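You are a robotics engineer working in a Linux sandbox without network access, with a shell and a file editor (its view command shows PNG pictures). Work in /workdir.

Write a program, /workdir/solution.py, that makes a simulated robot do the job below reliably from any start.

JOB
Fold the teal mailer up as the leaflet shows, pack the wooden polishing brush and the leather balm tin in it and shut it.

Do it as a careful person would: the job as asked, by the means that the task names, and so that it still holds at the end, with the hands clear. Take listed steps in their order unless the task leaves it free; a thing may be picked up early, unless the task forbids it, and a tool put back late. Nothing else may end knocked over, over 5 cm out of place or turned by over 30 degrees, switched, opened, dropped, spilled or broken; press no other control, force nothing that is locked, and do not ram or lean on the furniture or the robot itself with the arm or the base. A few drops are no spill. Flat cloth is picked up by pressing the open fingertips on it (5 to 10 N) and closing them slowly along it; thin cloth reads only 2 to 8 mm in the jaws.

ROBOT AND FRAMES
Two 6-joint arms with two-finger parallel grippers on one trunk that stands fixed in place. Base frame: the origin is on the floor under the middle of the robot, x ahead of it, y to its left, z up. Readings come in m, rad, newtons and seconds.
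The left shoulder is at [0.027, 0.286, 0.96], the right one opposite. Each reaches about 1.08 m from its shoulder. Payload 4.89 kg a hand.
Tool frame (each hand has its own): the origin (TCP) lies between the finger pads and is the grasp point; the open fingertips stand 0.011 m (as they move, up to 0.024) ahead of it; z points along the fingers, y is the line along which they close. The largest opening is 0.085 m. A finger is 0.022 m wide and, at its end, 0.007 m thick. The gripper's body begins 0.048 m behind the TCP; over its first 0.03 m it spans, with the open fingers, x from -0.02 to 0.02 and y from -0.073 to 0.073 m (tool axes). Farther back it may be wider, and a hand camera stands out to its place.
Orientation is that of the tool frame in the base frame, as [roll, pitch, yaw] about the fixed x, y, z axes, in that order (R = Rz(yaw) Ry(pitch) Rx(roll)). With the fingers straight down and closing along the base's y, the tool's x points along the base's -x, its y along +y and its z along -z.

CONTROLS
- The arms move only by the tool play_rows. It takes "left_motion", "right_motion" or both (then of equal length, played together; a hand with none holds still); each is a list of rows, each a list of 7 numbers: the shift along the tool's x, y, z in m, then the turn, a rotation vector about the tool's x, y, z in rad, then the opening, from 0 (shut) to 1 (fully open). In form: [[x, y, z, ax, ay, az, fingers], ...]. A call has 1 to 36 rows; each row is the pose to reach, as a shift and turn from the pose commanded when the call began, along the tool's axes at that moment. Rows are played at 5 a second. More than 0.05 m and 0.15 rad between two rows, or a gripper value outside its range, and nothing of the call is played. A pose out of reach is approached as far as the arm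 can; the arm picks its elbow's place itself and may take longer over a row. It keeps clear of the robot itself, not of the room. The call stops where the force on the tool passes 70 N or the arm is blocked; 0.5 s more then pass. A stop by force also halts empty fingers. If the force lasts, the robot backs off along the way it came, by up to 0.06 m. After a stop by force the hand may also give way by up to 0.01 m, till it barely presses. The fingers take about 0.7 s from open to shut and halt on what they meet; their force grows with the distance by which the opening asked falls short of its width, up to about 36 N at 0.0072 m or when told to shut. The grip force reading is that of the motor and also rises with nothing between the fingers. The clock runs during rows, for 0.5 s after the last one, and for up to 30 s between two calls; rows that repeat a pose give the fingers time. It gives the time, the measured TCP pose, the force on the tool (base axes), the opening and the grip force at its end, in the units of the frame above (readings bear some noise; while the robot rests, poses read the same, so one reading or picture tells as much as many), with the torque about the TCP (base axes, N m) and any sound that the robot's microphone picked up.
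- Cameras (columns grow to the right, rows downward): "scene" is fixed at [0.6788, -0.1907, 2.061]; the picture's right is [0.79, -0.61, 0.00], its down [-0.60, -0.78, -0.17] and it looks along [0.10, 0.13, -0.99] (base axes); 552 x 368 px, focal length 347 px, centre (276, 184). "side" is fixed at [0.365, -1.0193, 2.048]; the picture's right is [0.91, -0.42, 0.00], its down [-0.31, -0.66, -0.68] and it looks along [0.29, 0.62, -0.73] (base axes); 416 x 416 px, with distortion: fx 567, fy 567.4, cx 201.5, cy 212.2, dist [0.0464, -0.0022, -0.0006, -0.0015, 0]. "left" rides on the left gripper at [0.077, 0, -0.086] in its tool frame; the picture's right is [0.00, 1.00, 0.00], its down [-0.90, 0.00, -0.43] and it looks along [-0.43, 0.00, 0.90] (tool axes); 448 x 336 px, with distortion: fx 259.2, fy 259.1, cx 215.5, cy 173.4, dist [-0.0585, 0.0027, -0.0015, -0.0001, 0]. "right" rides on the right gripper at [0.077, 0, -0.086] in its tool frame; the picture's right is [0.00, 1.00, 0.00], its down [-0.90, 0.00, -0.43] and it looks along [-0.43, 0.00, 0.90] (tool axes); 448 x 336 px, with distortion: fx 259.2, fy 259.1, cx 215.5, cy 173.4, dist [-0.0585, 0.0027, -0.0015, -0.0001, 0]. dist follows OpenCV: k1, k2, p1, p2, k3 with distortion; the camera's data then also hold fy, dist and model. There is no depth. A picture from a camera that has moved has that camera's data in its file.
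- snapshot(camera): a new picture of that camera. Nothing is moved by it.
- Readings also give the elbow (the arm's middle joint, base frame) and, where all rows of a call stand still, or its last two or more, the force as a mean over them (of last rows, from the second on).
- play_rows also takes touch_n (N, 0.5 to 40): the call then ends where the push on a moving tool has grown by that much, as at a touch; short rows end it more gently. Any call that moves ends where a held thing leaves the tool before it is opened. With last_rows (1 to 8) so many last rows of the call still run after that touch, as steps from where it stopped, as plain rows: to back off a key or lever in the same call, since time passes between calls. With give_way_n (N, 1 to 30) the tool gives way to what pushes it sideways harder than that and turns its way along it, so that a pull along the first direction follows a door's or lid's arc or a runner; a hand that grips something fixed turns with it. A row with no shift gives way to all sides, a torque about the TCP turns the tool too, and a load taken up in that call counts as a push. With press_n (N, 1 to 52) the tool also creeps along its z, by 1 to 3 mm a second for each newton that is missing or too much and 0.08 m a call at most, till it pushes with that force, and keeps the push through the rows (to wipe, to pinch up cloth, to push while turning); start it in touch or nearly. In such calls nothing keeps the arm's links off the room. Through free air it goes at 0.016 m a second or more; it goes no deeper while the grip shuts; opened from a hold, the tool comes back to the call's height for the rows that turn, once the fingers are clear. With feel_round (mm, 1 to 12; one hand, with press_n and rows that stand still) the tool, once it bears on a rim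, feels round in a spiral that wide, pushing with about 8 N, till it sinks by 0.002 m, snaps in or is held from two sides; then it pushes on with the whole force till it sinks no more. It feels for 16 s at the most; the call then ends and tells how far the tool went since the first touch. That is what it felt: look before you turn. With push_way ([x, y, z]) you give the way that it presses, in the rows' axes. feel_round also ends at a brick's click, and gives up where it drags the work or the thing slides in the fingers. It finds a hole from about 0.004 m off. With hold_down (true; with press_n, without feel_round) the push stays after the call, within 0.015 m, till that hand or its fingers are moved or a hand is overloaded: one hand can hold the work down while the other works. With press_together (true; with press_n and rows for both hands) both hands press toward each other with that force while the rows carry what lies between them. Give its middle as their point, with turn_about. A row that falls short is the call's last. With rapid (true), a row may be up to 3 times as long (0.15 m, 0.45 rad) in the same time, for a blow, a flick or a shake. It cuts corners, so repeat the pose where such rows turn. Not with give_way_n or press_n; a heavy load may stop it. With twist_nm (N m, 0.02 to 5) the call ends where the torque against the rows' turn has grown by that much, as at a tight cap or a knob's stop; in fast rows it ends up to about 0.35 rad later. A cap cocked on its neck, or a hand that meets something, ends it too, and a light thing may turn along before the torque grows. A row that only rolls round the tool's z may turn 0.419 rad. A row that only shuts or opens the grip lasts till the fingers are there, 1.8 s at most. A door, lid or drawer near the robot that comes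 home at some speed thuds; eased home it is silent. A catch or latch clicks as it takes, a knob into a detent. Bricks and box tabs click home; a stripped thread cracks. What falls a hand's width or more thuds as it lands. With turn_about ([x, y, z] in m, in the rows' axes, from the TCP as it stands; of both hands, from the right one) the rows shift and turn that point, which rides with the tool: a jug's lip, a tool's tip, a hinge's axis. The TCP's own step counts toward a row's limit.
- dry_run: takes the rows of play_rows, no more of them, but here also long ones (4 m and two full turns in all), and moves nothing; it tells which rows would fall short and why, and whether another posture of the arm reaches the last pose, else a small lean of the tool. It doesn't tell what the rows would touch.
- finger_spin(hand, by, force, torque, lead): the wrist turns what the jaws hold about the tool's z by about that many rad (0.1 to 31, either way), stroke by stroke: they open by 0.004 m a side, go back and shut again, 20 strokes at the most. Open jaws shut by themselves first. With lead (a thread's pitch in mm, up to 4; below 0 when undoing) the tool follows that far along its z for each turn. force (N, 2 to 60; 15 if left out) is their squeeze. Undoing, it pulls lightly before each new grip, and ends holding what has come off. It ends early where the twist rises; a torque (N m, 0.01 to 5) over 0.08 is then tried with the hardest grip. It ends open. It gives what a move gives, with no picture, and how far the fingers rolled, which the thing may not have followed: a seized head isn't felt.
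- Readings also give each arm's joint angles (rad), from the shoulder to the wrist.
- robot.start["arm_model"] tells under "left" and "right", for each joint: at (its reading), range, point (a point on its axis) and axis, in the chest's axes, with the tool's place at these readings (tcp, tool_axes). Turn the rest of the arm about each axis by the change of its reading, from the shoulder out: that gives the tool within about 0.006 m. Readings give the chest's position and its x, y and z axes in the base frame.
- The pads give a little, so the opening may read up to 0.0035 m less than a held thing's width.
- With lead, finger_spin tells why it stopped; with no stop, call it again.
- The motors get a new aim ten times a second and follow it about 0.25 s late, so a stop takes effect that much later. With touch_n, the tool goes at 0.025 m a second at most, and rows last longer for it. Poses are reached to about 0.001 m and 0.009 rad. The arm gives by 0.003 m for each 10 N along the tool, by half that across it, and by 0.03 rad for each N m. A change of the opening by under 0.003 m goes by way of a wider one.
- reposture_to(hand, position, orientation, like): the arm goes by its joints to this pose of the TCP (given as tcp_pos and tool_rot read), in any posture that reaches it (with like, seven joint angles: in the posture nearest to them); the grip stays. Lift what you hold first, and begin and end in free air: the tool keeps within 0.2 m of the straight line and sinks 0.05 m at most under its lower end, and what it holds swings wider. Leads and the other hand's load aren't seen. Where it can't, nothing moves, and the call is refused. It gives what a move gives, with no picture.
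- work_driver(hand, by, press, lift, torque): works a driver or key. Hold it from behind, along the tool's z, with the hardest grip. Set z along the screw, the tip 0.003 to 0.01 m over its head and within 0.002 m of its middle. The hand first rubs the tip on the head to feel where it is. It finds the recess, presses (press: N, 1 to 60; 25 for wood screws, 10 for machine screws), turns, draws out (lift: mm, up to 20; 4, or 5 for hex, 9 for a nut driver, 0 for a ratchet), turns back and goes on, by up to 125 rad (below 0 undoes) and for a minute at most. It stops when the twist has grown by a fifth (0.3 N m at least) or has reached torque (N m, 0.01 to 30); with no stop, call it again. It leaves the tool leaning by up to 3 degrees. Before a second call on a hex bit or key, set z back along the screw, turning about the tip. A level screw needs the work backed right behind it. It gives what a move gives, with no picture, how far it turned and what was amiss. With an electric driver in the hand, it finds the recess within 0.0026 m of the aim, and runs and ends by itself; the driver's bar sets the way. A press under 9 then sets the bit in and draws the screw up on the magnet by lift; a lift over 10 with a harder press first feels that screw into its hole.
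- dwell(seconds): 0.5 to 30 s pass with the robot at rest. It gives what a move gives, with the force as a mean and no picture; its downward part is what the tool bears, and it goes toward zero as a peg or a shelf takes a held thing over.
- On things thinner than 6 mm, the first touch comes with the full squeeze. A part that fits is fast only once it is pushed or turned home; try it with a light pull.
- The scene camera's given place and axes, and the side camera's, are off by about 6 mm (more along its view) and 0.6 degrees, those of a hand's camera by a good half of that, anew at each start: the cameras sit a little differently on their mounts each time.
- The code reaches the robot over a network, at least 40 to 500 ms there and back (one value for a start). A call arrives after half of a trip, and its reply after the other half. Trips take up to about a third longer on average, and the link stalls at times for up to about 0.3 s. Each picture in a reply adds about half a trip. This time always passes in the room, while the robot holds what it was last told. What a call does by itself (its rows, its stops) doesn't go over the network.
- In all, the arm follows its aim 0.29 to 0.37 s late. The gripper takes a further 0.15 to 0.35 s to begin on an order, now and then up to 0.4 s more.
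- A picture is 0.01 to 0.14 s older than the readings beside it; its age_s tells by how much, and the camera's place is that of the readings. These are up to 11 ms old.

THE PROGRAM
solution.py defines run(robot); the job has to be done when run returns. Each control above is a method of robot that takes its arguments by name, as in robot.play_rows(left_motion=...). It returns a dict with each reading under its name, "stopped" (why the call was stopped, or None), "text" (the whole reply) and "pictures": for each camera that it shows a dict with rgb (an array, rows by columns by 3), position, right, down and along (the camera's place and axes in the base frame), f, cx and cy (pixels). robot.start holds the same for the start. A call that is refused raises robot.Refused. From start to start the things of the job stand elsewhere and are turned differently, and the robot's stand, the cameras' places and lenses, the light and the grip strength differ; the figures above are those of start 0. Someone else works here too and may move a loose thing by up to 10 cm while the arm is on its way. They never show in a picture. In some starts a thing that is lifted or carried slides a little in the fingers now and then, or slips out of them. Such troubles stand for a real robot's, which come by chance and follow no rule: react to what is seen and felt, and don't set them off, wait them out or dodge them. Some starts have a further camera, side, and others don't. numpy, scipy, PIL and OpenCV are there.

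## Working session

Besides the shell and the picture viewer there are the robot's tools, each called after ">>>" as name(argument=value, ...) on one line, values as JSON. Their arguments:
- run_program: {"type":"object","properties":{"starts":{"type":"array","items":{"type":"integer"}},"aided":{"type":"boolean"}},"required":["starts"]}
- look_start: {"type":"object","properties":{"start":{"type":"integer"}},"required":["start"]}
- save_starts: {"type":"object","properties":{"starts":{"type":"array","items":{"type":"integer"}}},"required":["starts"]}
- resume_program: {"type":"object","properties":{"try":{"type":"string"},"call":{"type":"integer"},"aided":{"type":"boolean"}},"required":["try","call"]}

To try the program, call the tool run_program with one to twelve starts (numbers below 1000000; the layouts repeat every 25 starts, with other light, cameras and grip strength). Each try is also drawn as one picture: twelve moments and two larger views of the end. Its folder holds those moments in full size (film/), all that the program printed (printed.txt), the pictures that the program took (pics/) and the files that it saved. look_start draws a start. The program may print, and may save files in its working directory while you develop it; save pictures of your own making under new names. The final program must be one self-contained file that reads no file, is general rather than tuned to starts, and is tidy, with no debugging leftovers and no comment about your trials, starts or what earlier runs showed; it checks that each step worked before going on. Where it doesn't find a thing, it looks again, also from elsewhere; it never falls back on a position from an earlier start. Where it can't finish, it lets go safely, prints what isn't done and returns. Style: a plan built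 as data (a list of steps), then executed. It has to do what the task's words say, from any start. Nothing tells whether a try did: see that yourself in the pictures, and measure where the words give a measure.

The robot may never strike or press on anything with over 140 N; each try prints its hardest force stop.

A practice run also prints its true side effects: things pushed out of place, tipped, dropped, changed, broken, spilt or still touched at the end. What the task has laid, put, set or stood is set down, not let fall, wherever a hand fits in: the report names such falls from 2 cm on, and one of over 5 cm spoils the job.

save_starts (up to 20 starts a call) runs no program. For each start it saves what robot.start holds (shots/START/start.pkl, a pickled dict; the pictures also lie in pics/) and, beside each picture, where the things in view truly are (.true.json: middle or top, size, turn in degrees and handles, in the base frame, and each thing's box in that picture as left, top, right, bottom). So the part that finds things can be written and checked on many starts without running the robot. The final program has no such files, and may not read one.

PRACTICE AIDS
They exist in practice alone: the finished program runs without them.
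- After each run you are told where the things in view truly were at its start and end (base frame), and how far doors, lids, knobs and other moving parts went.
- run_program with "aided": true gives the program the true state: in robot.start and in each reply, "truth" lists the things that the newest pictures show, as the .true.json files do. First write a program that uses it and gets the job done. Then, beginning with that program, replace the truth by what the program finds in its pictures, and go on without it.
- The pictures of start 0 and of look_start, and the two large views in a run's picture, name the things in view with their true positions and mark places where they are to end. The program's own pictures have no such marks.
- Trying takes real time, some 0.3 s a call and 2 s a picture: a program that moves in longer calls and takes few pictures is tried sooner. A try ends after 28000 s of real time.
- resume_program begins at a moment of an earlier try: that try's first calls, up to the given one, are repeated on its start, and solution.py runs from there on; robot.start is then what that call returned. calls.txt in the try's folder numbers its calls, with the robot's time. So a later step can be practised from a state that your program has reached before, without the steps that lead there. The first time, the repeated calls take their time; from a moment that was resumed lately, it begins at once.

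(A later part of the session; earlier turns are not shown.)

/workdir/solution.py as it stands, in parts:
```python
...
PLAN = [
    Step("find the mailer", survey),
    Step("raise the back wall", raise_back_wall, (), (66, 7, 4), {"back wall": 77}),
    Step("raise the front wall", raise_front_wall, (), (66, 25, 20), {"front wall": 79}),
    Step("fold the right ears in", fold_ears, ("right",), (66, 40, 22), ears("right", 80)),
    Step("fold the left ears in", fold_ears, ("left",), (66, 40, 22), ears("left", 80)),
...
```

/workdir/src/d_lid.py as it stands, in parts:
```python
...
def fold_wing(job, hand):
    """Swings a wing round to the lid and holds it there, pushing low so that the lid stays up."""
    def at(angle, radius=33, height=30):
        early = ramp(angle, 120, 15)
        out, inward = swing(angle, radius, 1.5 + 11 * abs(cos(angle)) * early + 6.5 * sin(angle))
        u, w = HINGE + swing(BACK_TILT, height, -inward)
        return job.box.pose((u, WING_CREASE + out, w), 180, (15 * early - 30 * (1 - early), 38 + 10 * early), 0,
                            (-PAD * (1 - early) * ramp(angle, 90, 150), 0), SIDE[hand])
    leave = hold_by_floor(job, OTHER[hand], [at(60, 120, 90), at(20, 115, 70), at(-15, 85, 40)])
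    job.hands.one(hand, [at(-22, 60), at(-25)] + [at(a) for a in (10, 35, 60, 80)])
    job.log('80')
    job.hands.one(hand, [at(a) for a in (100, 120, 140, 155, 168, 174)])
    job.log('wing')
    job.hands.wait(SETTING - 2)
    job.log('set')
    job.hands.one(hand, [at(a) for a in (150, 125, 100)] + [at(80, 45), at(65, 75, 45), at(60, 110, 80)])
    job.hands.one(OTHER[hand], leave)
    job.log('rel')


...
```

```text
truly, at the end (base frame, m): teal mailer middle [0.676, -0.047, 0.821], turned -91.0 degrees; wooden polishing brush middle [0.681, -0.024, 0.837], turned -39.0 degrees; teal mailer inside top [0.68, -0.047, 0.823], turned -91.0 degrees; leather balm tin middle [0.698, -0.085, 0.835], turned -104.0 degrees; teal mailer right wall top middle [0.675, -0.147, 0.884], turned to 90.7 degrees (shut 90.0, open 0.0); teal mailer left wall top middle [0.677, 0.054, 0.885], turned to 90.1 degrees (shut 90.0, open 0.0); teal mailer right front ear middle [0.637, -0.146, 0.854], turned to 89.5 degrees (shut 90.0, open 0.0); teal mailer left front ear middle [0.639, 0.054, 0.854], turned to 89.5 degrees (shut 90.0, open 0.0); teal mailer right lid wing middle [0.675, -0.134, 0.859], turned to 101.1 degrees (shut 90.0, open 0.0); teal mailer right outer wall middle [0.675, -0.15, 0.853], turned to 89.6 degrees (shut 90.0, open 0.0); teal mailer right inner wall middle [0.675, -0.143, 0.853], turned to 88.6 degrees (shut 90.0, open 0.0); teal mailer left lid wing middle [0.677, 0.041, 0.859], turned to 101.2 degrees (shut 90.0, open 0.0); teal mailer lid middle [0.676, -0.047, 0.882], turned to 90.9 degrees (shut 90.0, open 0.0); teal mailer left outer wall middle [0.677, 0.057, 0.853], turned to 89.6 degrees (shut 90.0, open 0.0); teal mailer left inner wall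 middle [0.677, 0.05, 0.853], turned to 89.3 degrees (shut 90.0, open 0.0); teal mailer front wall middle [0.609, -0.046, 0.853], turned to 85.4 degrees (shut 90.0, open 0.0)
truly, parts that move: teal mailer right front ear turns from 90 (shut) to 0 (open) degrees: -0 at the start, -0 to 155.9 on the way, 89.5 at the end; teal mailer right inner wall turns from 90 (shut) to 0 (open) degrees: 0 at the start, -0.1 to 109.9 on the way, 88.6 at the end; teal mailer right wall top turns from 90 (shut) to 0 (open) degrees: 0 at the start, 0 to 96.8 on the way, 90.7 at the end; teal mailer right outer wall turns from 90 (shut) to 0 (open) degrees: 0 at the start, 0 to 90.4 on the way, 89.6 at the end; teal mailer front wall turns from 90 (shut) to 0 (open) degrees: 0 at the start, -5.1 to 132.5 on the way, 85.4 at the end; teal mailer right back ear turns from 90 (shut) to 0 (open) degrees: 0 at the start, -0.6 to 150 on the way, 89.6 at the end; teal mailer back wall turns from 90 (shut) to 0 (open) degrees: -0 at the start, -1.1 to 138.7 on the way, 91.2 at the end; lace drawer slides from 0 (shut) to 360 (open) mm: 0 at the start, 0 to 0 on the way, 0 at the end
The mailer is folded, packed and shut.

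start 128: the program ran to its end; ended at 411 s after 207 calls; force stops 0; side effects: none; picture: runs/040_start128/film.png
truly, at the start (base frame, m): teal mailer middle [0.746, -0.016, 0.821], turned -118.0 degrees; wooden polishing brush middle [0.742, -0.357, 0.834], turned -74.0 degrees; teal mailer inside top [0.75, -0.018, 0.823], turned -118.0 degrees; leather balm tin middle [0.774, 0.289, 0.832], turned -94.0 degrees; teal mailer right inner wall middle [0.65, -0.196, 0.821], turned to 0.0 degrees (shut 90.0, open 0.0); teal mailer front wall middle [0.662, 0.029, 0.821], turned to 0.0 degrees (shut 90.0, open 0.0); teal mailer left front ear middle [0.724, 0.142, 0.821], turned to -0.0 degrees (shut 90.0, open 0.0); teal mailer right wall top middle [0.666, -0.166, 0.821], turned to 0.0 degrees (shut 90.0, open 0.0); teal mailer right front ear middle [0.602, -0.085, 0.821], turned to -0.0 degrees (shut 90.0, open 0.0); teal mailer right outer wall middle [0.682, -0.135, 0.821], turned to 0.0 degrees (shut 90.0, open 0.0); teal mailer left outer wall middle [0.81, 0.103, 0.821], turned to 0.0 degrees (shut 90.0, open 0.0); teal mailer right back ear middle [0.768, -0.174, 0.821], turned to 0.0 degrees (shut 90.0, open 0.0); teal mailer left wall top middle [0.826, 0.134, 0.821], turned to 0.0 degrees (shut 90.0, open 0.0); teal mailer left inner wall middle [0.843, 0.164, 0.821], turned to 0.0 degrees (shut 90.0, open 0.0); teal mailer right lid wing middle [0.86, -0.208, 0.821], turned to 0.0 degrees (shut 90.0, open 0.0); teal mailer back wall middle [0.83, -0.061, 0.821], turned to -0.0 degrees (shut 90.0, open 0.0)
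truly, at the end (base frame, m): teal mailer middle [0.674, -0.047, 0.821], turned -89.0 degrees; wooden polishing brush middle [0.679, -0.024, 0.837], turned -37.0 degrees; teal mailer inside top [0.678, -0.047, 0.823], turned -89.0 degrees; leather balm tin middle [0.699, -0.085, 0.835], turned -129.0 degrees; teal mailer left wall top middle [0.673, 0.053, 0.884], turned to 91.4 degrees (shut 90.0, open 0.0); teal mailer right wall top middle [0.676, -0.147, 0.884], turned to 91.3 degrees (shut 90.0, open 0.0); teal mailer left front ear middle [0.635, 0.052, 0.854], turned to 89.5 degrees (shut 90.0, open 0.0); teal mailer right front ear middle [0.638, -0.148, 0.854], turned to 89.5 degrees (shut 90.0, open 0.0); teal mailer left lid wing middle [0.674, 0.04, 0.859], turned to 101.0 degrees (shut 90.0, open 0.0); teal mailer right lid wing middle [0.676, -0.135, 0.859], turned to 101.0 degrees (shut 90.0, open 0.0); teal mailer left outer wall middle [0.673, 0.056, 0.853], turned to 89.6 degrees (shut 90.0, open 0.0); teal mailer right outer wall middle [0.676, -0.151, 0.853], turned to 89.6 degrees (shut 90.0, open 0.0); teal mailer left inner wall middle [0.673, 0.049, 0.853], turned to 87.9 degrees (shut 90.0, open 0.0); teal mailer right inner wall middle [0.676, -0.144, 0.853], turned to 88.1 degrees (shut 90.0, open 0.0); teal mailer lid middle [0.676, -0.047, 0.882], turned to 91.9 degrees (shut 90.0, open 0.0); teal mailer front wall middle [0.608, -0.048, 0.853], turned to 85.7 degrees (shut 90.0, open 0.0)
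truly, parts that move: teal mailer right inner wall turns from 90 (shut) to 0 (open) degrees: 0 at the start, 0 to 109.8 on the way, 88.1 at the end; teal mailer front wall turns from 90 (shut) to 0 (open) degrees: 0 at the start, -4.8 to 135.4 on the way, 85.7 at the end; teal mailer left front ear turns from 90 (shut) to 0 (open) degrees: -0 at the start, -2 to 155.1 on the way, 89.5 at the end; teal mailer right wall top turns from 90 (shut) to 0 (open) degrees: 0 at the start, 0 to 98.5 on the way, 91.3 at the end; teal mailer right front ear turns from 90 (shut) to 0 (open) degrees: -0 at the start, -2 to 154.8 on the way, 89.5 at the end; teal mailer right outer wall turns from 90 (shut) to 0 (open) degrees: 0 at the start, 0 to 90.4 on the way, 89.6 at the end; teal mailer left outer wall turns from 90 (shut) to 0 (open) degrees: 0 at the start, 0 to 96 on the way, 89.6 at the end; teal mailer right back ear turns from 90 (shut) to 0 (open) degrees: 0 at the start, -0.7 to 152.4 on the way, 89.6 at the end
The mailer is folded, packed and shut.

start 129: the program ran to its end; ended at 422 s after 213 calls; force stops 0; side effects: none; picture: runs/040_start129/film.png
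truly, at the start (base frame, m): teal mailer middle [0.751, 0.0, 0.821], turned -109.0 degrees; wooden polishing brush middle [0.768, -0.357, 0.834], turned -111.0 degrees; teal mailer inside top [0.755, -0.001, 0.823], turned -109.0 degrees; leather balm tin middle [0.798, 0.313, 0.832], turned -97.0 degrees; teal mailer left front ear middle [0.705, 0.153, 0.821], turned to -0.0 degrees (shut 90.0, open 0.0); teal mailer left inner wall middle [0.819, 0.193, 0.821], turned to 0.0 degrees (shut 90.0, open 0.0); teal mailer left wall top middle [0.807, 0.16, 0.821], turned to 0.0 degrees (shut 90.0, open 0.0); teal mailer left outer wall middle [0.796, 0.128, 0.821], turned to 0.0 degrees (shut 90.0, open 0.0); teal mailer front wall middle [0.661, 0.032, 0.821], turned to 0.0 degrees (shut 90.0, open 0.0); teal mailer right inner wall middle [0.683, -0.192, 0.821], turned to 0.0 degrees (shut 90.0, open 0.0); teal mailer right wall top middle [0.694, -0.16, 0.821], turned to 0.0 degrees (shut 90.0, open 0.0); teal mailer left back ear middle [0.882, 0.09, 0.821], turned to 0.0 degrees (shut 90.0, open 0.0); teal mailer right outer wall middle [0.706, -0.127, 0.821], turned to 0.0 degrees (shut 90.0, open 0.0); teal mailer right front ear middle [0.619, -0.09, 0.821], turned to -0.0 degrees (shut 90.0, open 0.0); teal mailer right back ear middle [0.797, -0.152, 0.821], turned to 0.0 degrees (shut 90.0, open 0.0); teal mailer back wall middle [0.841, -0.032, 0.821], turned to -0.0 degrees (shut 90.0, open 0.0)
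truly, at the end (base frame, m): teal mailer middle [0.672, -0.041, 0.821], turned -90.0 degrees; wooden polishing brush middle [0.677, -0.016, 0.837], turned -37.0 degrees; teal mailer inside top [0.676, -0.041, 0.823], turned -90.0 degrees; leather balm tin middle [0.695, -0.079, 0.835], turned -133.0 degrees; teal mailer right wall top middle [0.673, -0.141, 0.884], turned to 91.8 degrees (shut 90.0, open 0.0); teal mailer left wall top middle [0.671, 0.059, 0.884], turned to 91.0 degrees (shut 90.0, open 0.0); teal mailer right front ear middle [0.635, -0.141, 0.854], turned to 89.5 degrees (shut 90.0, open 0.0); teal mailer left front ear middle [0.633, 0.059, 0.854], turned to 89.5 degrees (shut 90.0, open 0.0); teal mailer right lid wing middle [0.672, -0.128, 0.859], turned to 101.0 degrees (shut 90.0, open 0.0); teal mailer left lid wing middle [0.671, 0.047, 0.859], turned to 101.0 degrees (shut 90.0, open 0.0); teal mailer right outer wall middle [0.673, -0.144, 0.853], turned to 89.6 degrees (shut 90.0, open 0.0); teal mailer right inner wall middle [0.672, -0.137, 0.853], turned to 87.5 degrees (shut 90.0, open 0.0); teal mailer lid middle [0.672, -0.041, 0.882], turned to 90.9 degrees (shut 90.0, open 0.0); teal mailer left outer wall middle [0.671, 0.063, 0.853], turned to 89.6 degrees (shut 90.0, open 0.0); teal mailer left inner wall middle [0.671, 0.056, 0.853], turned to 88.3 degrees (shut 90.0, open 0.0); teal mailer front wall middle [0.605, -0.041, 0.853], turned to 85.4 degrees (shut 90.0, open 0.0)
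truly, parts that move: teal mailer left front ear turns from 90 (shut) to 0 (open) degrees: -0 at the start, -1 to 155.3 on the way, 89.5 at the end; teal mailer left inner wall turns from 90 (shut) to 0 (open) degrees: 0 at the start, 0 to 110.6 on the way, 88.3 at the end; teal mailer left wall top turns from 90 (shut) to 0 (open) degrees: 0 at the start, 0 to 94.7 on the way, 91 at the end; teal mailer left outer wall turns from 90 (shut) to 0 (open) degrees: 0 at the start, 0 to 95.6 on the way, 89.6 at the end; teal mailer front wall turns from 90 (shut) to 0 (open) degrees: 0 at the start, -4.9 to 134.7 on the way, 85.4 at the end; teal mailer right inner wall turns from 90 (shut) to 0 (open) degrees: 0 at the start, 0 to 110 on the way, 87.5 at the end; teal mailer right wall top turns from 90 (shut) to 0 (open) degrees: 0 at the start, 0 to 96.6 on the way, 91.8 at the end; teal mailer left back ear turns from 90 (shut) to 0 (open) degrees: 0 at the start, -8.8 to 150.2 on the way, 89.6 at the end
The mailer is folded, packed and shut.

start 130: the program ran to its end; ended at 463 s after 210 calls; force stops 0; side effects: none; picture: runs/040_start130/film.png
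truly, at the start (base frame, m): teal mailer middle [0.735, 0.01, 0.821], turned -54.0 degrees; wooden polishing brush middle [0.822, -0.365, 0.834], turned -117.0 degrees; teal mailer inside top [0.738, 0.012, 0.823], turned -54.0 degrees; leather balm tin middle [0.796, 0.32, 0.832], turned -118.0 degrees; teal mailer left inner wall middle [0.616, 0.176, 0.821], turned to 0.0 degrees (shut 90.0, open 0.0); teal mailer left wall top middle [0.636, 0.148, 0.821], turned to 0.0 degrees (shut 90.0, open 0.0); teal mailer left outer wall middle [0.657, 0.119, 0.821], turned to 0.0 degrees (shut 90.0, open 0.0); teal mailer left back ear middle [0.737, 0.169, 0.821], turned to 0.0 degrees (shut 90.0, open 0.0); teal mailer left front ear middle [0.584, 0.059, 0.821], turned to -0.0 degrees (shut 90.0, open 0.0); teal mailer left lid wing middle [0.823, 0.214, 0.821], turned to 0.0 degrees (shut 90.0, open 0.0); teal mailer back wall middle [0.813, 0.065, 0.821], turned to -0.0 degrees (shut 90.0, open 0.0); yellow polishing cloth middle [0.741, -0.625, 0.842]; teal mailer front wall middle [0.658, -0.046, 0.821], turned to 0.0 degrees (shut 90.0, open 0.0); teal mailer lid middle [0.889, 0.12, 0.821], turned to -0.0 degrees (shut 90.0, open 0.0); blue polishing cloth middle [0.739, -0.803, 0.844]
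truly, at the end (base frame, m): teal mailer middle [0.675, -0.045, 0.821], turned -89.0 degrees; wooden polishing brush middle [0.677, -0.021, 0.837], turned -37.0 degrees; teal mailer inside top [0.679, -0.045, 0.823], turned -89.0 degrees; leather balm tin middle [0.701, -0.083, 0.835], turned -152.0 degrees; teal mailer left wall top middle [0.673, 0.056, 0.884], turned to 91.2 degrees (shut 90.0, open 0.0); teal mailer right wall top middle [0.677, -0.145, 0.884], turned to 91.5 degrees (shut 90.0, open 0.0); teal mailer left front ear middle [0.636, 0.055, 0.854], turned to 89.5 degrees (shut 90.0, open 0.0); teal mailer right front ear middle [0.64, -0.146, 0.854], turned to 89.5 degrees (shut 90.0, open 0.0); teal mailer left lid wing middle [0.673, 0.043, 0.859], turned to 101.1 degrees (shut 90.0, open 0.0); teal mailer right lid wing middle [0.677, -0.132, 0.859], turned to 101.2 degrees (shut 90.0, open 0.0); teal mailer left outer wall middle [0.673, 0.059, 0.853], turned to 89.6 degrees (shut 90.0, open 0.0); teal mailer left inner wall middle [0.673, 0.052, 0.853], turned to 88.2 degrees (shut 90.0, open 0.0); teal mailer right outer wall middle [0.678, -0.148, 0.853], turned to 89.6 degrees (shut 90.0, open 0.0); teal mailer right inner wall middle [0.677, -0.141, 0.853], turned to 87.8 degrees (shut 90.0, open 0.0); teal mailer lid middle [0.675, -0.045, 0.882], turned to 90.9 degrees (shut 90.0, open 0.0); teal mailer front wall middle [0.609, -0.046, 0.853], turned to 86.3 degrees (shut 90.0, open 0.0)
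truly, parts that move: teal mailer left inner wall turns from 90 (shut) to 0 (open) degrees: 0 at the start, 0 to 109.3 on the way, 88.2 at the end; teal mailer left wall top turns from 90 (shut) to 0 (open) degrees: 0 at the start, 0 to 98.3 on the way, 91.2 at the end; teal mailer left outer wall turns from 90 (shut) to 0 (open) degrees: 0 at the start, 0 to 95.8 on the way, 89.6 at the end; teal mailer left back ear turns from 90 (shut) to 0 (open) degrees: 0 at the start, -7.8 to 150.4 on the way, 89.6 at the end; teal mailer left front ear turns from 90 (shut) to 0 (open) degrees: -0 at the start, -1.8 to 157 on the way, 89.5 at the end; teal mailer left lid wing turns from 90 (shut) to 0 (open) degrees: 0 at the start, 0 to 172 on the way, 101.1 at the end; teal mailer back wall turns from 90 (shut) to 0 (open) degrees: -0 at the start, -1 to 138.6 on the way, 91.2 at the end; teal mailer front wall turns from 90 (shut) to 0 (open) degrees: 0 at the start, -4.8 to 135.3 on the way, 86.3 at the end
The mailer is folded, packed and shut.

start 131: the program ran to its end; ended at 430 s after 212 calls; force stops 0; side effects: none; picture: runs/040_start131/film.png
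truly, at the start (base frame, m): teal mailer middle [0.759, 0.015, 0.821], turned -89.0 degrees; wooden polishing brush middle [0.847, -0.346, 0.834], turned -66.0 degrees; teal mailer inside top [0.763, 0.015, 0.823], turned -89.0 degrees; leather balm tin middle [0.776, 0.309, 0.832], turned -77.0 degrees; teal mailer right front ear middle [0.668, -0.116, 0.821], turned to -0.0 degrees (shut 90.0, open 0.0); teal mailer front wall middle [0.664, 0.013, 0.821], turned to 0.0 degrees (shut 90.0, open 0.0); teal mailer right wall top middle [0.763, -0.155, 0.821], turned to 0.0 degrees (shut 90.0, open 0.0); teal mailer right inner wall middle [0.764, -0.189, 0.821], turned to 0.0 degrees (shut 90.0, open 0.0); teal mailer right outer wall middle [0.762, -0.12, 0.821], turned to 0.0 degrees (shut 90.0, open 0.0)
truly, at the end (base frame, m): teal mailer middle [0.674, -0.041, 0.821], turned -89.0 degrees; wooden polishing brush middle [0.678, -0.017, 0.837], turned -37.0 degrees; teal mailer inside top [0.678, -0.041, 0.823], turned -89.0 degrees; leather balm tin middle [0.698, -0.079, 0.835], turned -112.0 degrees; teal mailer right wall top middle [0.676, -0.141, 0.884], turned to 91.4 degrees (shut 90.0, open 0.0); teal mailer left wall top middle [0.672, 0.059, 0.884], turned to 91.8 degrees (shut 90.0, open 0.0); teal mailer right front ear middle [0.639, -0.142, 0.854], turned to 89.5 degrees (shut 90.0, open 0.0); teal mailer left front ear middle [0.635, 0.058, 0.854], turned to 89.5 degrees (shut 90.0, open 0.0); teal mailer right lid wing middle [0.676, -0.128, 0.859], turned to 101.1 degrees (shut 90.0, open 0.0); teal mailer left lid wing middle [0.672, 0.047, 0.859], turned to 100.6 degrees (shut 90.0, open 0.0); teal mailer right outer wall middle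 [0.676, -0.144, 0.853], turned to 89.6 degrees (shut 90.0, open 0.0); teal mailer right inner wall middle [0.676, -0.137, 0.853], turned to 87.9 degrees (shut 90.0, open 0.0); teal mailer left outer wall middle [0.672, 0.063, 0.853], turned to 89.6 degrees (shut 90.0, open 0.0); teal mailer lid middle [0.674, -0.041, 0.882], turned to 90.9 degrees (shut 90.0, open 0.0); teal mailer left inner wall middle [0.672, 0.055, 0.853], turned to 87.5 degrees (shut 90.0, open 0.0); teal mailer front wall middle [0.608, -0.042, 0.853], turned to 86.0 degrees (shut 90.0, open 0.0)
truly, parts that move: teal mailer right front ear turns from 90 (shut) to 0 (open) degrees: -0 at the start, -1.2 to 155.7 on the way, 89.5 at the end; teal mailer front wall turns from 90 (shut) to 0 (open) degrees: 0 at the start, -4.2 to 134.8 on the way, 86 at the end; teal mailer right wall top turns from 90 (shut) to 0 (open) degrees: 0 at the start, 0 to 98.2 on the way, 91.4 at the end; teal mailer right inner wall turns from 90 (shut) to 0 (open) degrees: 0 at the start, 0 to 109.5 on the way, 87.9 at the end; teal mailer right outer wall turns from 90 (shut) to 0 (open) degrees: 0 at the start, 0 to 90.4 on the way, 89.6 at the end; teal mailer left outer wall turns from 90 (shut) to 0 (open) degrees: 0 at the start, 0 to 95.9 on the way, 89.6 at the end; teal mailer left wall top turns from 90 (shut) to 0 (open) degrees: 0 at the start, -0.1 to 94.4 on the way, 91.8 at the end; teal mailer left inner wall turns from 90 (shut) to 0 (open) degrees: 0 at the start, -0.1 to 106.4 on the way, 87.5 at the end
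The mailer is folded, packed and shut.

start 132: the program ran to its end; ended at 471 s after 211 calls; force stops 0; side effects: none; picture: runs/040_start132/film.png
truly, at the start (base frame, m): teal mailer middle [0.747, -0.087, 0.821], turned -89.0 degrees; wooden polishing brush middle [0.773, -0.383, 0.834], turned -62.0 degrees; teal mailer inside top [0.751, -0.087, 0.823], turned -89.0 degrees; leather balm tin middle [0.792, 0.314, 0.832], turned -100.0 degrees; teal mailer right front ear middle [0.656, -0.217, 0.821], turned to -0.0 degrees (shut 90.0, open 0.0); teal mailer front wall middle [0.652, -0.089, 0.821], turned to 0.0 degrees (shut 90.0, open 0.0); teal mailer right outer wall middle [0.75, -0.222, 0.821], turned to 0.0 degrees (shut 90.0, open 0.0); teal mailer right wall top middle [0.751, -0.257, 0.821], turned to 0.0 degrees (shut 90.0, open 0.0); teal mailer right inner wall middle [0.751, -0.291, 0.821], turned to 0.0 degrees (shut 90.0, open 0.0); teal mailer left front ear middle [0.65, 0.04, 0.821], turned to -0.0 degrees (shut 90.0, open 0.0); teal mailer left inner wall middle [0.743, 0.117, 0.821], turned to 0.0 degrees (shut 90.0, open 0.0); teal mailer left wall top middle [0.744, 0.083, 0.821], turned to 0.0 degrees (shut 90.0, open 0.0); teal mailer right back ear middle [0.844, -0.213, 0.821], turned to 0.0 degrees (shut 90.0, open 0.0); teal mailer left outer wall middle [0.745, 0.048, 0.821], turned to 0.0 degrees (shut 90.0, open 0.0); teal mailer back wall middle [0.843, -0.085, 0.821], turned to -0.0 degrees (shut 90.0, open 0.0)
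truly, at the end (base frame, m): teal mailer middle [0.678, -0.044, 0.821], turned -89.0 degrees; wooden polishing brush middle [0.682, -0.02, 0.837], turned -37.0 degrees; teal mailer inside top [0.682, -0.044, 0.823], turned -89.0 degrees; leather balm tin middle [0.701, -0.081, 0.835], turned -135.0 degrees; teal mailer left wall top middle [0.677, 0.056, 0.884], turned to 91.2 degrees (shut 90.0, open 0.0); teal mailer right wall top middle [0.679, -0.144, 0.884], turned to 91.5 degrees (shut 90.0, open 0.0); teal mailer left front ear middle [0.64, 0.056, 0.854], turned to 89.5 degrees (shut 90.0, open 0.0); teal mailer right front ear middle [0.642, -0.145, 0.854], turned to 89.5 degrees (shut 90.0, open 0.0); teal mailer left lid wing middle [0.677, 0.043, 0.859], turned to 101.4 degrees (shut 90.0, open 0.0); teal mailer right lid wing middle [0.679, -0.132, 0.859], turned to 101.0 degrees (shut 90.0, open 0.0); teal mailer left outer wall middle [0.677, 0.059, 0.853], turned to 89.6 degrees (shut 90.0, open 0.0); teal mailer left inner wall middle [0.677, 0.052, 0.853], turned to 88.1 degrees (shut 90.0, open 0.0); teal mailer lid middle [0.678, -0.044, 0.882], turned to 90.9 degrees (shut 90.0, open 0.0); teal mailer right outer wall middle [0.679, -0.148, 0.853], turned to 89.6 degrees (shut 90.0, open 0.0); teal mailer right inner wall middle [0.679, -0.141, 0.853], turned to 87.8 degrees (shut 90.0, open 0.0); teal mailer front wall middle [0.612, -0.045, 0.853], turned to 86.3 degrees (shut 90.0, open 0.0)
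truly, parts that move: teal mailer right front ear turns from 90 (shut) to 0 (open) degrees: -0 at the start, -2.4 to 155.4 on the way, 89.5 at the end; teal mailer front wall turns from 90 (shut) to 0 (open) degrees: 0 at the start, -4.8 to 135.6 on the way, 86.3 at the end; teal mailer right outer wall turns from 90 (shut) to 0 (open) degrees: 0 at the start, 0 to 90.4 on the way, 89.6 at the end; teal mailer right wall top turns from 90 (shut) to 0 (open) degrees: 0 at the start, 0 to 98.3 on the way, 91.5 at the end; teal mailer right inner wall turns from 90 (shut) to 0 (open) degrees: 0 at the start, 0 to 108.8 on the way, 87.8 at the end; teal mailer left front ear turns from 90 (shut) to 0 (open) degrees: -0 at the start, -2.4 to 154.6 on the way, 89.5 at the end; teal mailer left inner wall turns from 90 (shut) to 0 (open) degrees: 0 at the start, 0 to 109.4 on the way, 88.1 at the end; teal mailer left wall top turns from 90 (shut) to 0 (open) degrees: 0 at the start, 0 to 98.2 on the way, 91.2 at the end
The mailer is folded, packed and shut.

start 133: the program ran to its end; ended at 463 s after 212 calls; force stops 0; side effects: none; picture: runs/040_start133/film.png
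truly, at the start (base frame, m): teal mailer middle [0.751, 0.015, 0.821], turned -126.0 degrees; wooden polishing brush middle [0.845, -0.383, 0.834], turned -69.0 degrees; teal mailer inside top [0.754, 0.013, 0.823], turned -126.0 degrees; leather balm tin middle [0.767, 0.271, 0.832], turned -85.0 degrees; teal mailer right inner wall middle [0.63, -0.15, 0.821], turned to 0.0 degrees (shut 90.0, open 0.0); teal mailer right wall top middle [0.651, -0.122, 0.821], turned to 0.0 degrees (shut 90.0, open 0.0); teal mailer right back ear middle [0.751, -0.144, 0.821], turned to 0.0 degrees (shut 90.0, open 0.0); teal mailer right outer wall middle [0.671, -0.094, 0.821], turned to 0.0 degrees (shut 90.0, open 0.0); teal mailer left front ear middle [0.75, 0.175, 0.821], turned to -0.0 degrees (shut 90.0, open 0.0); teal mailer right lid wing middle [0.837, -0.19, 0.821], turned to 0.0 degrees (shut 90.0, open 0.0); teal mailer right front ear middle [0.599, -0.033, 0.821], turned to -0.0 degrees (shut 90.0, open 0.0); teal mailer front wall middle [0.673, 0.071, 0.821], turned to 0.0 degrees (shut 90.0, open 0.0); teal mailer back wall middle [0.828, -0.041, 0.821], turned to -0.0 degrees (shut 90.0, open 0.0); teal mailer left outer wall middle [0.83, 0.125, 0.821], turned to 0.0 degrees (shut 90.0, open 0.0); teal mailer left wall top middle [0.85, 0.153, 0.821], turned to 0.0 degrees (shut 90.0, open 0.0); teal mailer left inner wall middle [0.871, 0.181, 0.821], turned to 0.0 degrees (shut 90.0, open 0.0)
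truly, at the end (base frame, m): teal mailer middle [0.679, -0.039, 0.821], turned -89.0 degrees; wooden polishing brush middle [0.683, -0.015, 0.837], turned -37.0 degrees; teal mailer inside top [0.683, -0.039, 0.823], turned -89.0 degrees; leather balm tin middle [0.703, -0.074, 0.835], turned -120.0 degrees; teal mailer right wall top middle [0.68, -0.139, 0.884], turned to 91.6 degrees (shut 90.0, open 0.0); teal mailer left wall top middle [0.677, 0.061, 0.884], turned to 91.9 degrees (shut 90.0, open 0.0); teal mailer right front ear middle [0.642, -0.14, 0.854], turned to 89.5 degrees (shut 90.0, open 0.0); teal mailer left front ear middle [0.639, 0.061, 0.854], turned to 89.5 degrees (shut 90.0, open 0.0); teal mailer right lid wing middle [0.682, -0.126, 0.859], turned to 101.4 degrees (shut 90.0, open 0.0); teal mailer left lid wing middle [0.68, 0.049, 0.859], turned to 101.1 degrees (shut 90.0, open 0.0); teal mailer right outer wall middle [0.68, -0.143, 0.853], turned to 89.5 degrees (shut 90.0, open 0.0); teal mailer right inner wall middle [0.68, -0.135, 0.853], turned to 87.7 degrees (shut 90.0, open 0.0); teal mailer left outer wall middle [0.677, 0.065, 0.853], turned to 89.6 degrees (shut 90.0, open 0.0); teal mailer left inner wall middle [0.677, 0.057, 0.853], turned to 87.4 degrees (shut 90.0, open 0.0); teal mailer lid middle [0.682, -0.039, 0.882], turned to 93.5 degrees (shut 90.0, open 0.0); teal mailer front wall middle [0.612, -0.04, 0.853], turned to 85.4 degrees (shut 90.0, open 0.0)
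truly, parts that move: teal mailer right inner wall turns from 90 (shut) to 0 (open) degrees: 0 at the start, 0 to 110.1 on the way, 87.7 at the end; teal mailer right wall top turns from 90 (shut) to 0 (open) degrees: 0 at the start, 0 to 95.9 on the way, 91.6 at the end; teal mailer right back ear turns from 90 (shut) to 0 (open) degrees: 0 at the start, -0.7 to 151.5 on the way, 89.6 at the end; teal mailer right outer wall turns from 90 (shut) to 0 (open) degrees: 0 at the start, 0 to 90.4 on the way, 89.5 at the end; teal mailer left front ear turns from 90 (shut) to 0 (open) degrees: -0 at the start, -1.8 to 154.5 on the way, 89.5 at the end; teal mailer right lid wing turns from 90 (shut) to 0 (open) degrees: 0 at the start, -1.7 to 172 on the way, 101.4 at the end; teal mailer right front ear turns from 90 (shut) to 0 (open) degrees: -0 at the start, -1.8 to 154.8 on the way, 89.5 at the end; teal mailer front wall turns from 90 (shut) to 0 (open) degrees: 0 at the start, -4.6 to 135.2 on the way, 85.4 at the end
The mailer is folded, packed and shut.
```

View /workdir/runs/040_start133/film.png

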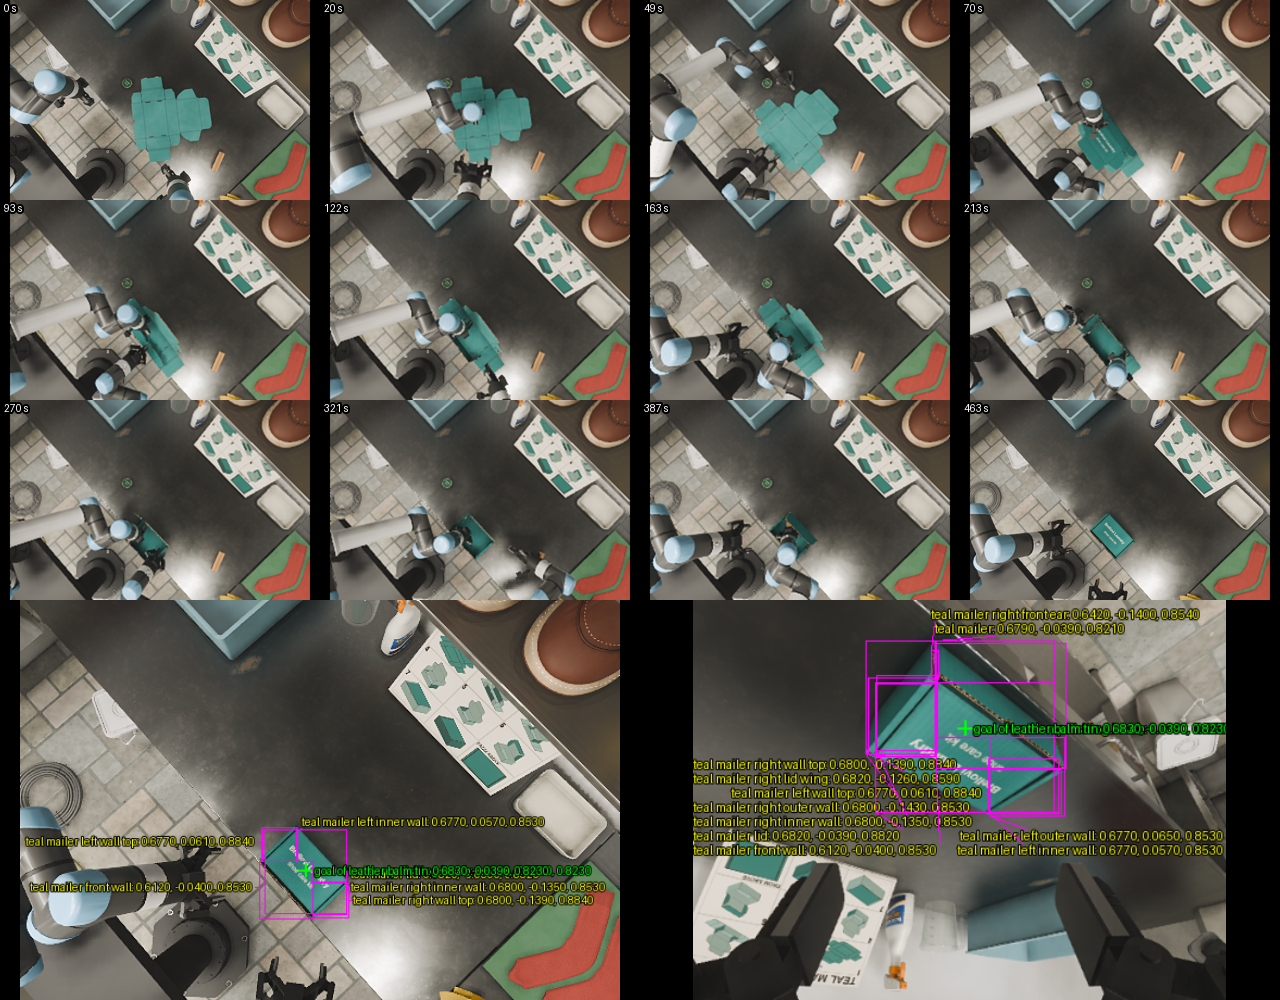

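```bash
cd /workdir && cp solution.py final_040.py && cp -r src src_old5 && cat mku.sh mk.sh; cat dev.py | head -80; for s in 122 123 124 125 126 127 128 129 130 131 132 133; do echo -n "$s: "; cat runs/040_start$s/printed.txt | tr '\n' '|'; echo; done
```

```text
#!/bin/bash
# dev build with logs; optional extra file
cat src/[a-y]_*.py devu.py $1 > solution.py; python3 -m py_compile solution.py
#!/bin/bash
# usage: mk.sh exp.py  -> solution.py for an aided experiment
cat src/[a-y]_*.py dev.py "$1" > solution.py; python3 -m py_compile solution.py
SH={'front wall':'F','back wall':'B','lid':'Lid','tuck flap':'T','left front ear':'lfe','right front ear':'rfe','left back ear':'lbe','right back ear':'rbe','left outer wall':'lo','right outer wall':'ro','left wall top':'lt','right wall top':'rt','left inner wall':'li','right inner wall':'ri','left lid wing':'lw','right lid wing':'rw'}
def truth(r): return {t['name']:t for t in r.get('truth',[])}
import builtins
def dprint(*a):
    with open('log.txt','a') as f: builtins.print(*a,file=f)
class DevJob:
    def __init__(s,robot):
        s.robot=robot; s.hands=Hands(robot); s.T={}; s.rep=type(robot).__name__=='Rep'; s.pic=False
        if 'left_tcp_pos' in robot.start: s.true_box()
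    def true_box(s):
        m=truth(s.hands.reply).get('teal mailer') or truth(s.robot.snapshot(camera='scene'))['teal mailer']; s.box=Frame(*m['centre'][:2],0.82,m['yaw']+90)
    def log(s,tag):
        r=s.hands.reply; T=truth(r)
        if not s.rep and tag.endswith('!'):
            for c in ('scene','side'):
                try: T.update(truth(s.robot.snapshot(camera=c)))
                except s.robot.Refused: pass
        m=T.get('teal mailer'); s.T=T
        b=(s.box.local(m['centre']).round().astype(int).tolist(),round(m['yaw']+90-s.box.yaw),m['tilt']) if m else None
        (print if s.rep else dprint)(f"{tag} t={r.get('t',0):.0f}",b,' '.join(f"{k}={T['teal mailer '+n]['now']:.0f}" for n,k in SH.items() if 'teal mailer '+n in T and abs(T['teal mailer '+n]['now'])>1.5),'L',s.hands.force('left').round().astype(int).tolist(),'R',s.hands.force('right').round().astype(int).tolist(),*[h[0]+str(d.round().astype(int).tolist()) for h in HANDS for d in [(s.hands.measured(h)[0]-s.hands.aim[h][0])*1000] if abs(d).max()>1.5],f"w {s.hands.width('left'):.0f} {s.hands.width('right'):.0f}",(r['stopped'] or '')[:60],*[l[:110] for l in r['text'].split('\n') if l and not l.startswith(('stops so far','t:','left_','right_','chest','left joints','right joints','stopped'))])
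        if s.rep:
            print(s.robot.report())
            if s.pic: s.robot.keep(tag)
    def item(s,it):
        m=truth(s.hands.reply).get(it.name) or truth(s.robot.snapshot(camera='scene'))[it.name]
        (print if s.rep else dprint)('  ',it.name,s.box.local(m['centre']).round(),m['yaw']+90-s.box.yaw,m.get('tilt'))
        return Frame(*m['centre'][:2],.82,(m['yaw']+180)%180-90 if it is BRUSH else 0)
122: The mailer is folded, packed and shut.|
123: The mailer is folded, packed and shut.|
124: The mailer is folded, packed and shut.|
125: The mailer is folded, packed and shut.|
126: The mailer is folded, packed and shut.|
127: The mailer is folded, packed and shut.|
128: The mailer is folded, packed and shut.|
129: The mailer is folded, packed and shut.|
130: The mailer is folded, packed and shut.|
131: The mailer is folded, packed and shut.|
132: The mailer is folded, packed and shut.|
133: The mailer is folded, packed and shut.|
```

```bash
cd /workdir && sed -i 's/    job.hands.wait(SETTING - 2)/    job.hands.wait(WING_SETTING[hand])/' src/d_lid.py && cat > wt.py <<'E'
WING_SETTING={'left':0.5,'right':2.0}
PLAN[8]=PLAN[8]._replace(result={"left wing":96},slack=7)
PLAN[9]=PLAN[9]._replace(result={"right wing":96},slack=7)
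E
./mku.sh wt.py && grep -n "WING_SETTING" solution.py
```

```text
903:    job.hands.wait(WING_SETTING[hand])
1384:WING_SETTING={'left':0.5,'right':2.0}
```

>>> run_program(starts=[122,126], aided=true)

```text
start 122: the program ran to its end; ended at 438 s after 214 calls; force stops 0; side effects: none; picture: runs/041_start122/film.png
truly, at the start (base frame, m): teal mailer middle [0.758, -0.075, 0.821], turned -113.0 degrees; wooden polishing brush middle [0.837, -0.382, 0.834], turned -87.0 degrees; teal mailer inside top [0.762, -0.077, 0.823], turned -113.0 degrees; leather balm tin middle [0.785, 0.274, 0.832], turned -92.0 degrees; teal mailer left front ear middle [0.723, 0.081, 0.821], turned to -0.0 degrees (shut 90.0, open 0.0); teal mailer front wall middle [0.671, -0.037, 0.821], turned to 0.0 degrees (shut 90.0, open 0.0); teal mailer left wall top middle [0.826, 0.081, 0.821], turned to 0.0 degrees (shut 90.0, open 0.0); teal mailer left outer wall middle [0.812, 0.049, 0.821], turned to 0.0 degrees (shut 90.0, open 0.0); teal mailer left inner wall middle [0.839, 0.112, 0.821], turned to 0.0 degrees (shut 90.0, open 0.0); teal mailer right front ear middle [0.621, -0.156, 0.821], turned to -0.0 degrees (shut 90.0, open 0.0); yellow polishing cloth middle [0.741, -0.625, 0.842]; teal mailer left back ear middle [0.896, 0.006, 0.821], turned to 0.0 degrees (shut 90.0, open 0.0)
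truly, at the end (base frame, m): teal mailer middle [0.673, -0.047, 0.821], turned -89.0 degrees; wooden polishing brush middle [0.677, -0.024, 0.837], turned -37.0 degrees; teal mailer inside top [0.677, -0.047, 0.823], turned -89.0 degrees; leather balm tin middle [0.697, -0.083, 0.835], turned -128.0 degrees; teal mailer left wall top middle [0.671, 0.053, 0.884], turned to 92.9 degrees (shut 90.0, open 0.0); teal mailer right wall top middle [0.675, -0.147, 0.884], turned to 92.6 degrees (shut 90.0, open 0.0); teal mailer left front ear middle [0.636, 0.053, 0.852], turned to 89.6 degrees (shut 90.0, open 0.0); teal mailer right front ear middle [0.639, -0.148, 0.852], turned to 89.6 degrees (shut 90.0, open 0.0); teal mailer left lid wing middle [0.671, 0.043, 0.859], turned to 94.2 degrees (shut 90.0, open 0.0); teal mailer right lid wing middle [0.675, -0.136, 0.859], turned to 97.6 degrees (shut 90.0, open 0.0); teal mailer left outer wall middle [0.671, 0.057, 0.853], turned to 89.6 degrees (shut 90.0, open 0.0); teal mailer left inner wall middle [0.672, 0.05, 0.853], turned to 86.4 degrees (shut 90.0, open 0.0); teal mailer lid middle [0.674, -0.047, 0.882], turned to 90.9 degrees (shut 90.0, open 0.0); teal mailer right outer wall middle [0.675, -0.15, 0.853], turned to 89.6 degrees (shut 90.0, open 0.0); teal mailer right inner wall middle [0.675, -0.143, 0.853], turned to 86.7 degrees (shut 90.0, open 0.0); teal mailer front wall middle [0.609, -0.048, 0.853], turned to 88.9 degrees (shut 90.0, open 0.0)
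truly, parts that move: teal mailer left front ear turns from 90 (shut) to 0 (open) degrees: -0 at the start, -2.2 to 156.4 on the way, 89.6 at the end; teal mailer front wall turns from 90 (shut) to 0 (open) degrees: 0 at the start, -4.7 to 135.5 on the way, 88.9 at the end; teal mailer left wall top turns from 90 (shut) to 0 (open) degrees: 0 at the start, 0 to 98.4 on the way, 92.9 at the end; teal mailer left outer wall turns from 90 (shut) to 0 (open) degrees: 0 at the start, 0 to 95.9 on the way, 89.6 at the end; teal mailer left inner wall turns from 90 (shut) to 0 (open) degrees: 0 at the start, -0.1 to 106.5 on the way, 86.4 at the end; teal mailer right front ear turns from 90 (shut) to 0 (open) degrees: -0 at the start, -2.2 to 154.7 on the way, 89.6 at the end; teal mailer left back ear turns from 90 (shut) to 0 (open) degrees: 0 at the start, -8.5 to 152.3 on the way, 89.6 at the end; teal mailer right outer wall turns from 90 (shut) to 0 (open) degrees: 0 at the start, 0 to 90.4 on the way, 89.6 at the end
The mailer is folded, packed and shut.

start 126: the program ran to its end; ended at 516 s after 213 calls; force stops 0; side effects: none; picture: runs/041_start126/film.png
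truly, at the start (base frame, m): teal mailer middle [0.76, -0.09, 0.821], turned -103.0 degrees; wooden polishing brush middle [0.844, -0.354, 0.834], turned -106.0 degrees; teal mailer inside top [0.764, -0.091, 0.823], turned -103.0 degrees; leather balm tin middle [0.8, 0.32, 0.832], turned -95.0 degrees; teal mailer left front ear middle [0.698, 0.057, 0.821], turned to -0.0 degrees (shut 90.0, open 0.0); teal mailer front wall middle [0.667, -0.068, 0.821], turned to 0.0 degrees (shut 90.0, open 0.0); teal mailer left inner wall middle [0.807, 0.108, 0.821], turned to 0.0 degrees (shut 90.0, open 0.0); teal mailer left wall top middle [0.799, 0.075, 0.821], turned to 0.0 degrees (shut 90.0, open 0.0); teal mailer left outer wall middle [0.791, 0.041, 0.821], turned to 0.0 degrees (shut 90.0, open 0.0); yellow polishing cloth middle [0.741, -0.625, 0.842]
truly, at the end (base frame, m): teal mailer middle [0.677, -0.049, 0.821], turned -89.0 degrees; wooden polishing brush middle [0.68, -0.024, 0.837], turned -37.0 degrees; teal mailer inside top [0.681, -0.049, 0.823], turned -89.0 degrees; leather balm tin middle [0.7, -0.084, 0.835], turned -131.0 degrees; teal mailer left wall top middle [0.676, 0.052, 0.884], turned to 91.7 degrees (shut 90.0, open 0.0); teal mailer right wall top middle [0.678, -0.149, 0.884], turned to 91.1 degrees (shut 90.0, open 0.0); teal mailer left front ear middle [0.638, 0.051, 0.854], turned to 89.5 degrees (shut 90.0, open 0.0); teal mailer right front ear middle [0.64, -0.149, 0.854], turned to 89.5 degrees (shut 90.0, open 0.0); teal mailer left lid wing middle [0.679, 0.041, 0.859], turned to 95.7 degrees (shut 90.0, open 0.0); teal mailer right lid wing middle [0.68, -0.137, 0.859], turned to 98.7 degrees (shut 90.0, open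 0.0); teal mailer left outer wall middle [0.676, 0.055, 0.853], turned to 89.6 degrees (shut 90.0, open 0.0); teal mailer left inner wall middle [0.676, 0.048, 0.853], turned to 87.6 degrees (shut 90.0, open 0.0); teal mailer right outer wall middle [0.678, -0.152, 0.853], turned to 89.5 degrees (shut 90.0, open 0.0); teal mailer right inner wall middle [0.678, -0.145, 0.853], turned to 88.2 degrees (shut 90.0, open 0.0); teal mailer lid middle [0.68, -0.049, 0.882], turned to 93.6 degrees (shut 90.0, open 0.0); teal mailer front wall middle [0.61, -0.049, 0.853], turned to 85.7 degrees (shut 90.0, open 0.0)
truly, parts that move: teal mailer left front ear turns from 90 (shut) to 0 (open) degrees: -0 at the start, -2.8 to 153.3 on the way, 89.5 at the end; teal mailer front wall turns from 90 (shut) to 0 (open) degrees: 0 at the start, -4.4 to 135.9 on the way, 85.7 at the end; teal mailer left inner wall turns from 90 (shut) to 0 (open) degrees: 0 at the start, 0 to 108.7 on the way, 87.6 at the end; teal mailer left wall top turns from 90 (shut) to 0 (open) degrees: 0 at the start, 0 to 98.4 on the way, 91.7 at the end; teal mailer left outer wall turns from 90 (shut) to 0 (open) degrees: 0 at the start, 0 to 96.1 on the way, 89.6 at the end; teal mailer right outer wall turns from 90 (shut) to 0 (open) degrees: 0 at the start, 0 to 90.4 on the way, 89.5 at the end; teal mailer right wall top turns from 90 (shut) to 0 (open) degrees: 0 at the start, 0 to 98.3 on the way, 91.1 at the end; teal mailer right back ear turns from 90 (shut) to 0 (open) degrees: 0 at the start, -0.7 to 151.5 on the way, 89.5 at the end
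The mailer is folded, packed and shut.
```

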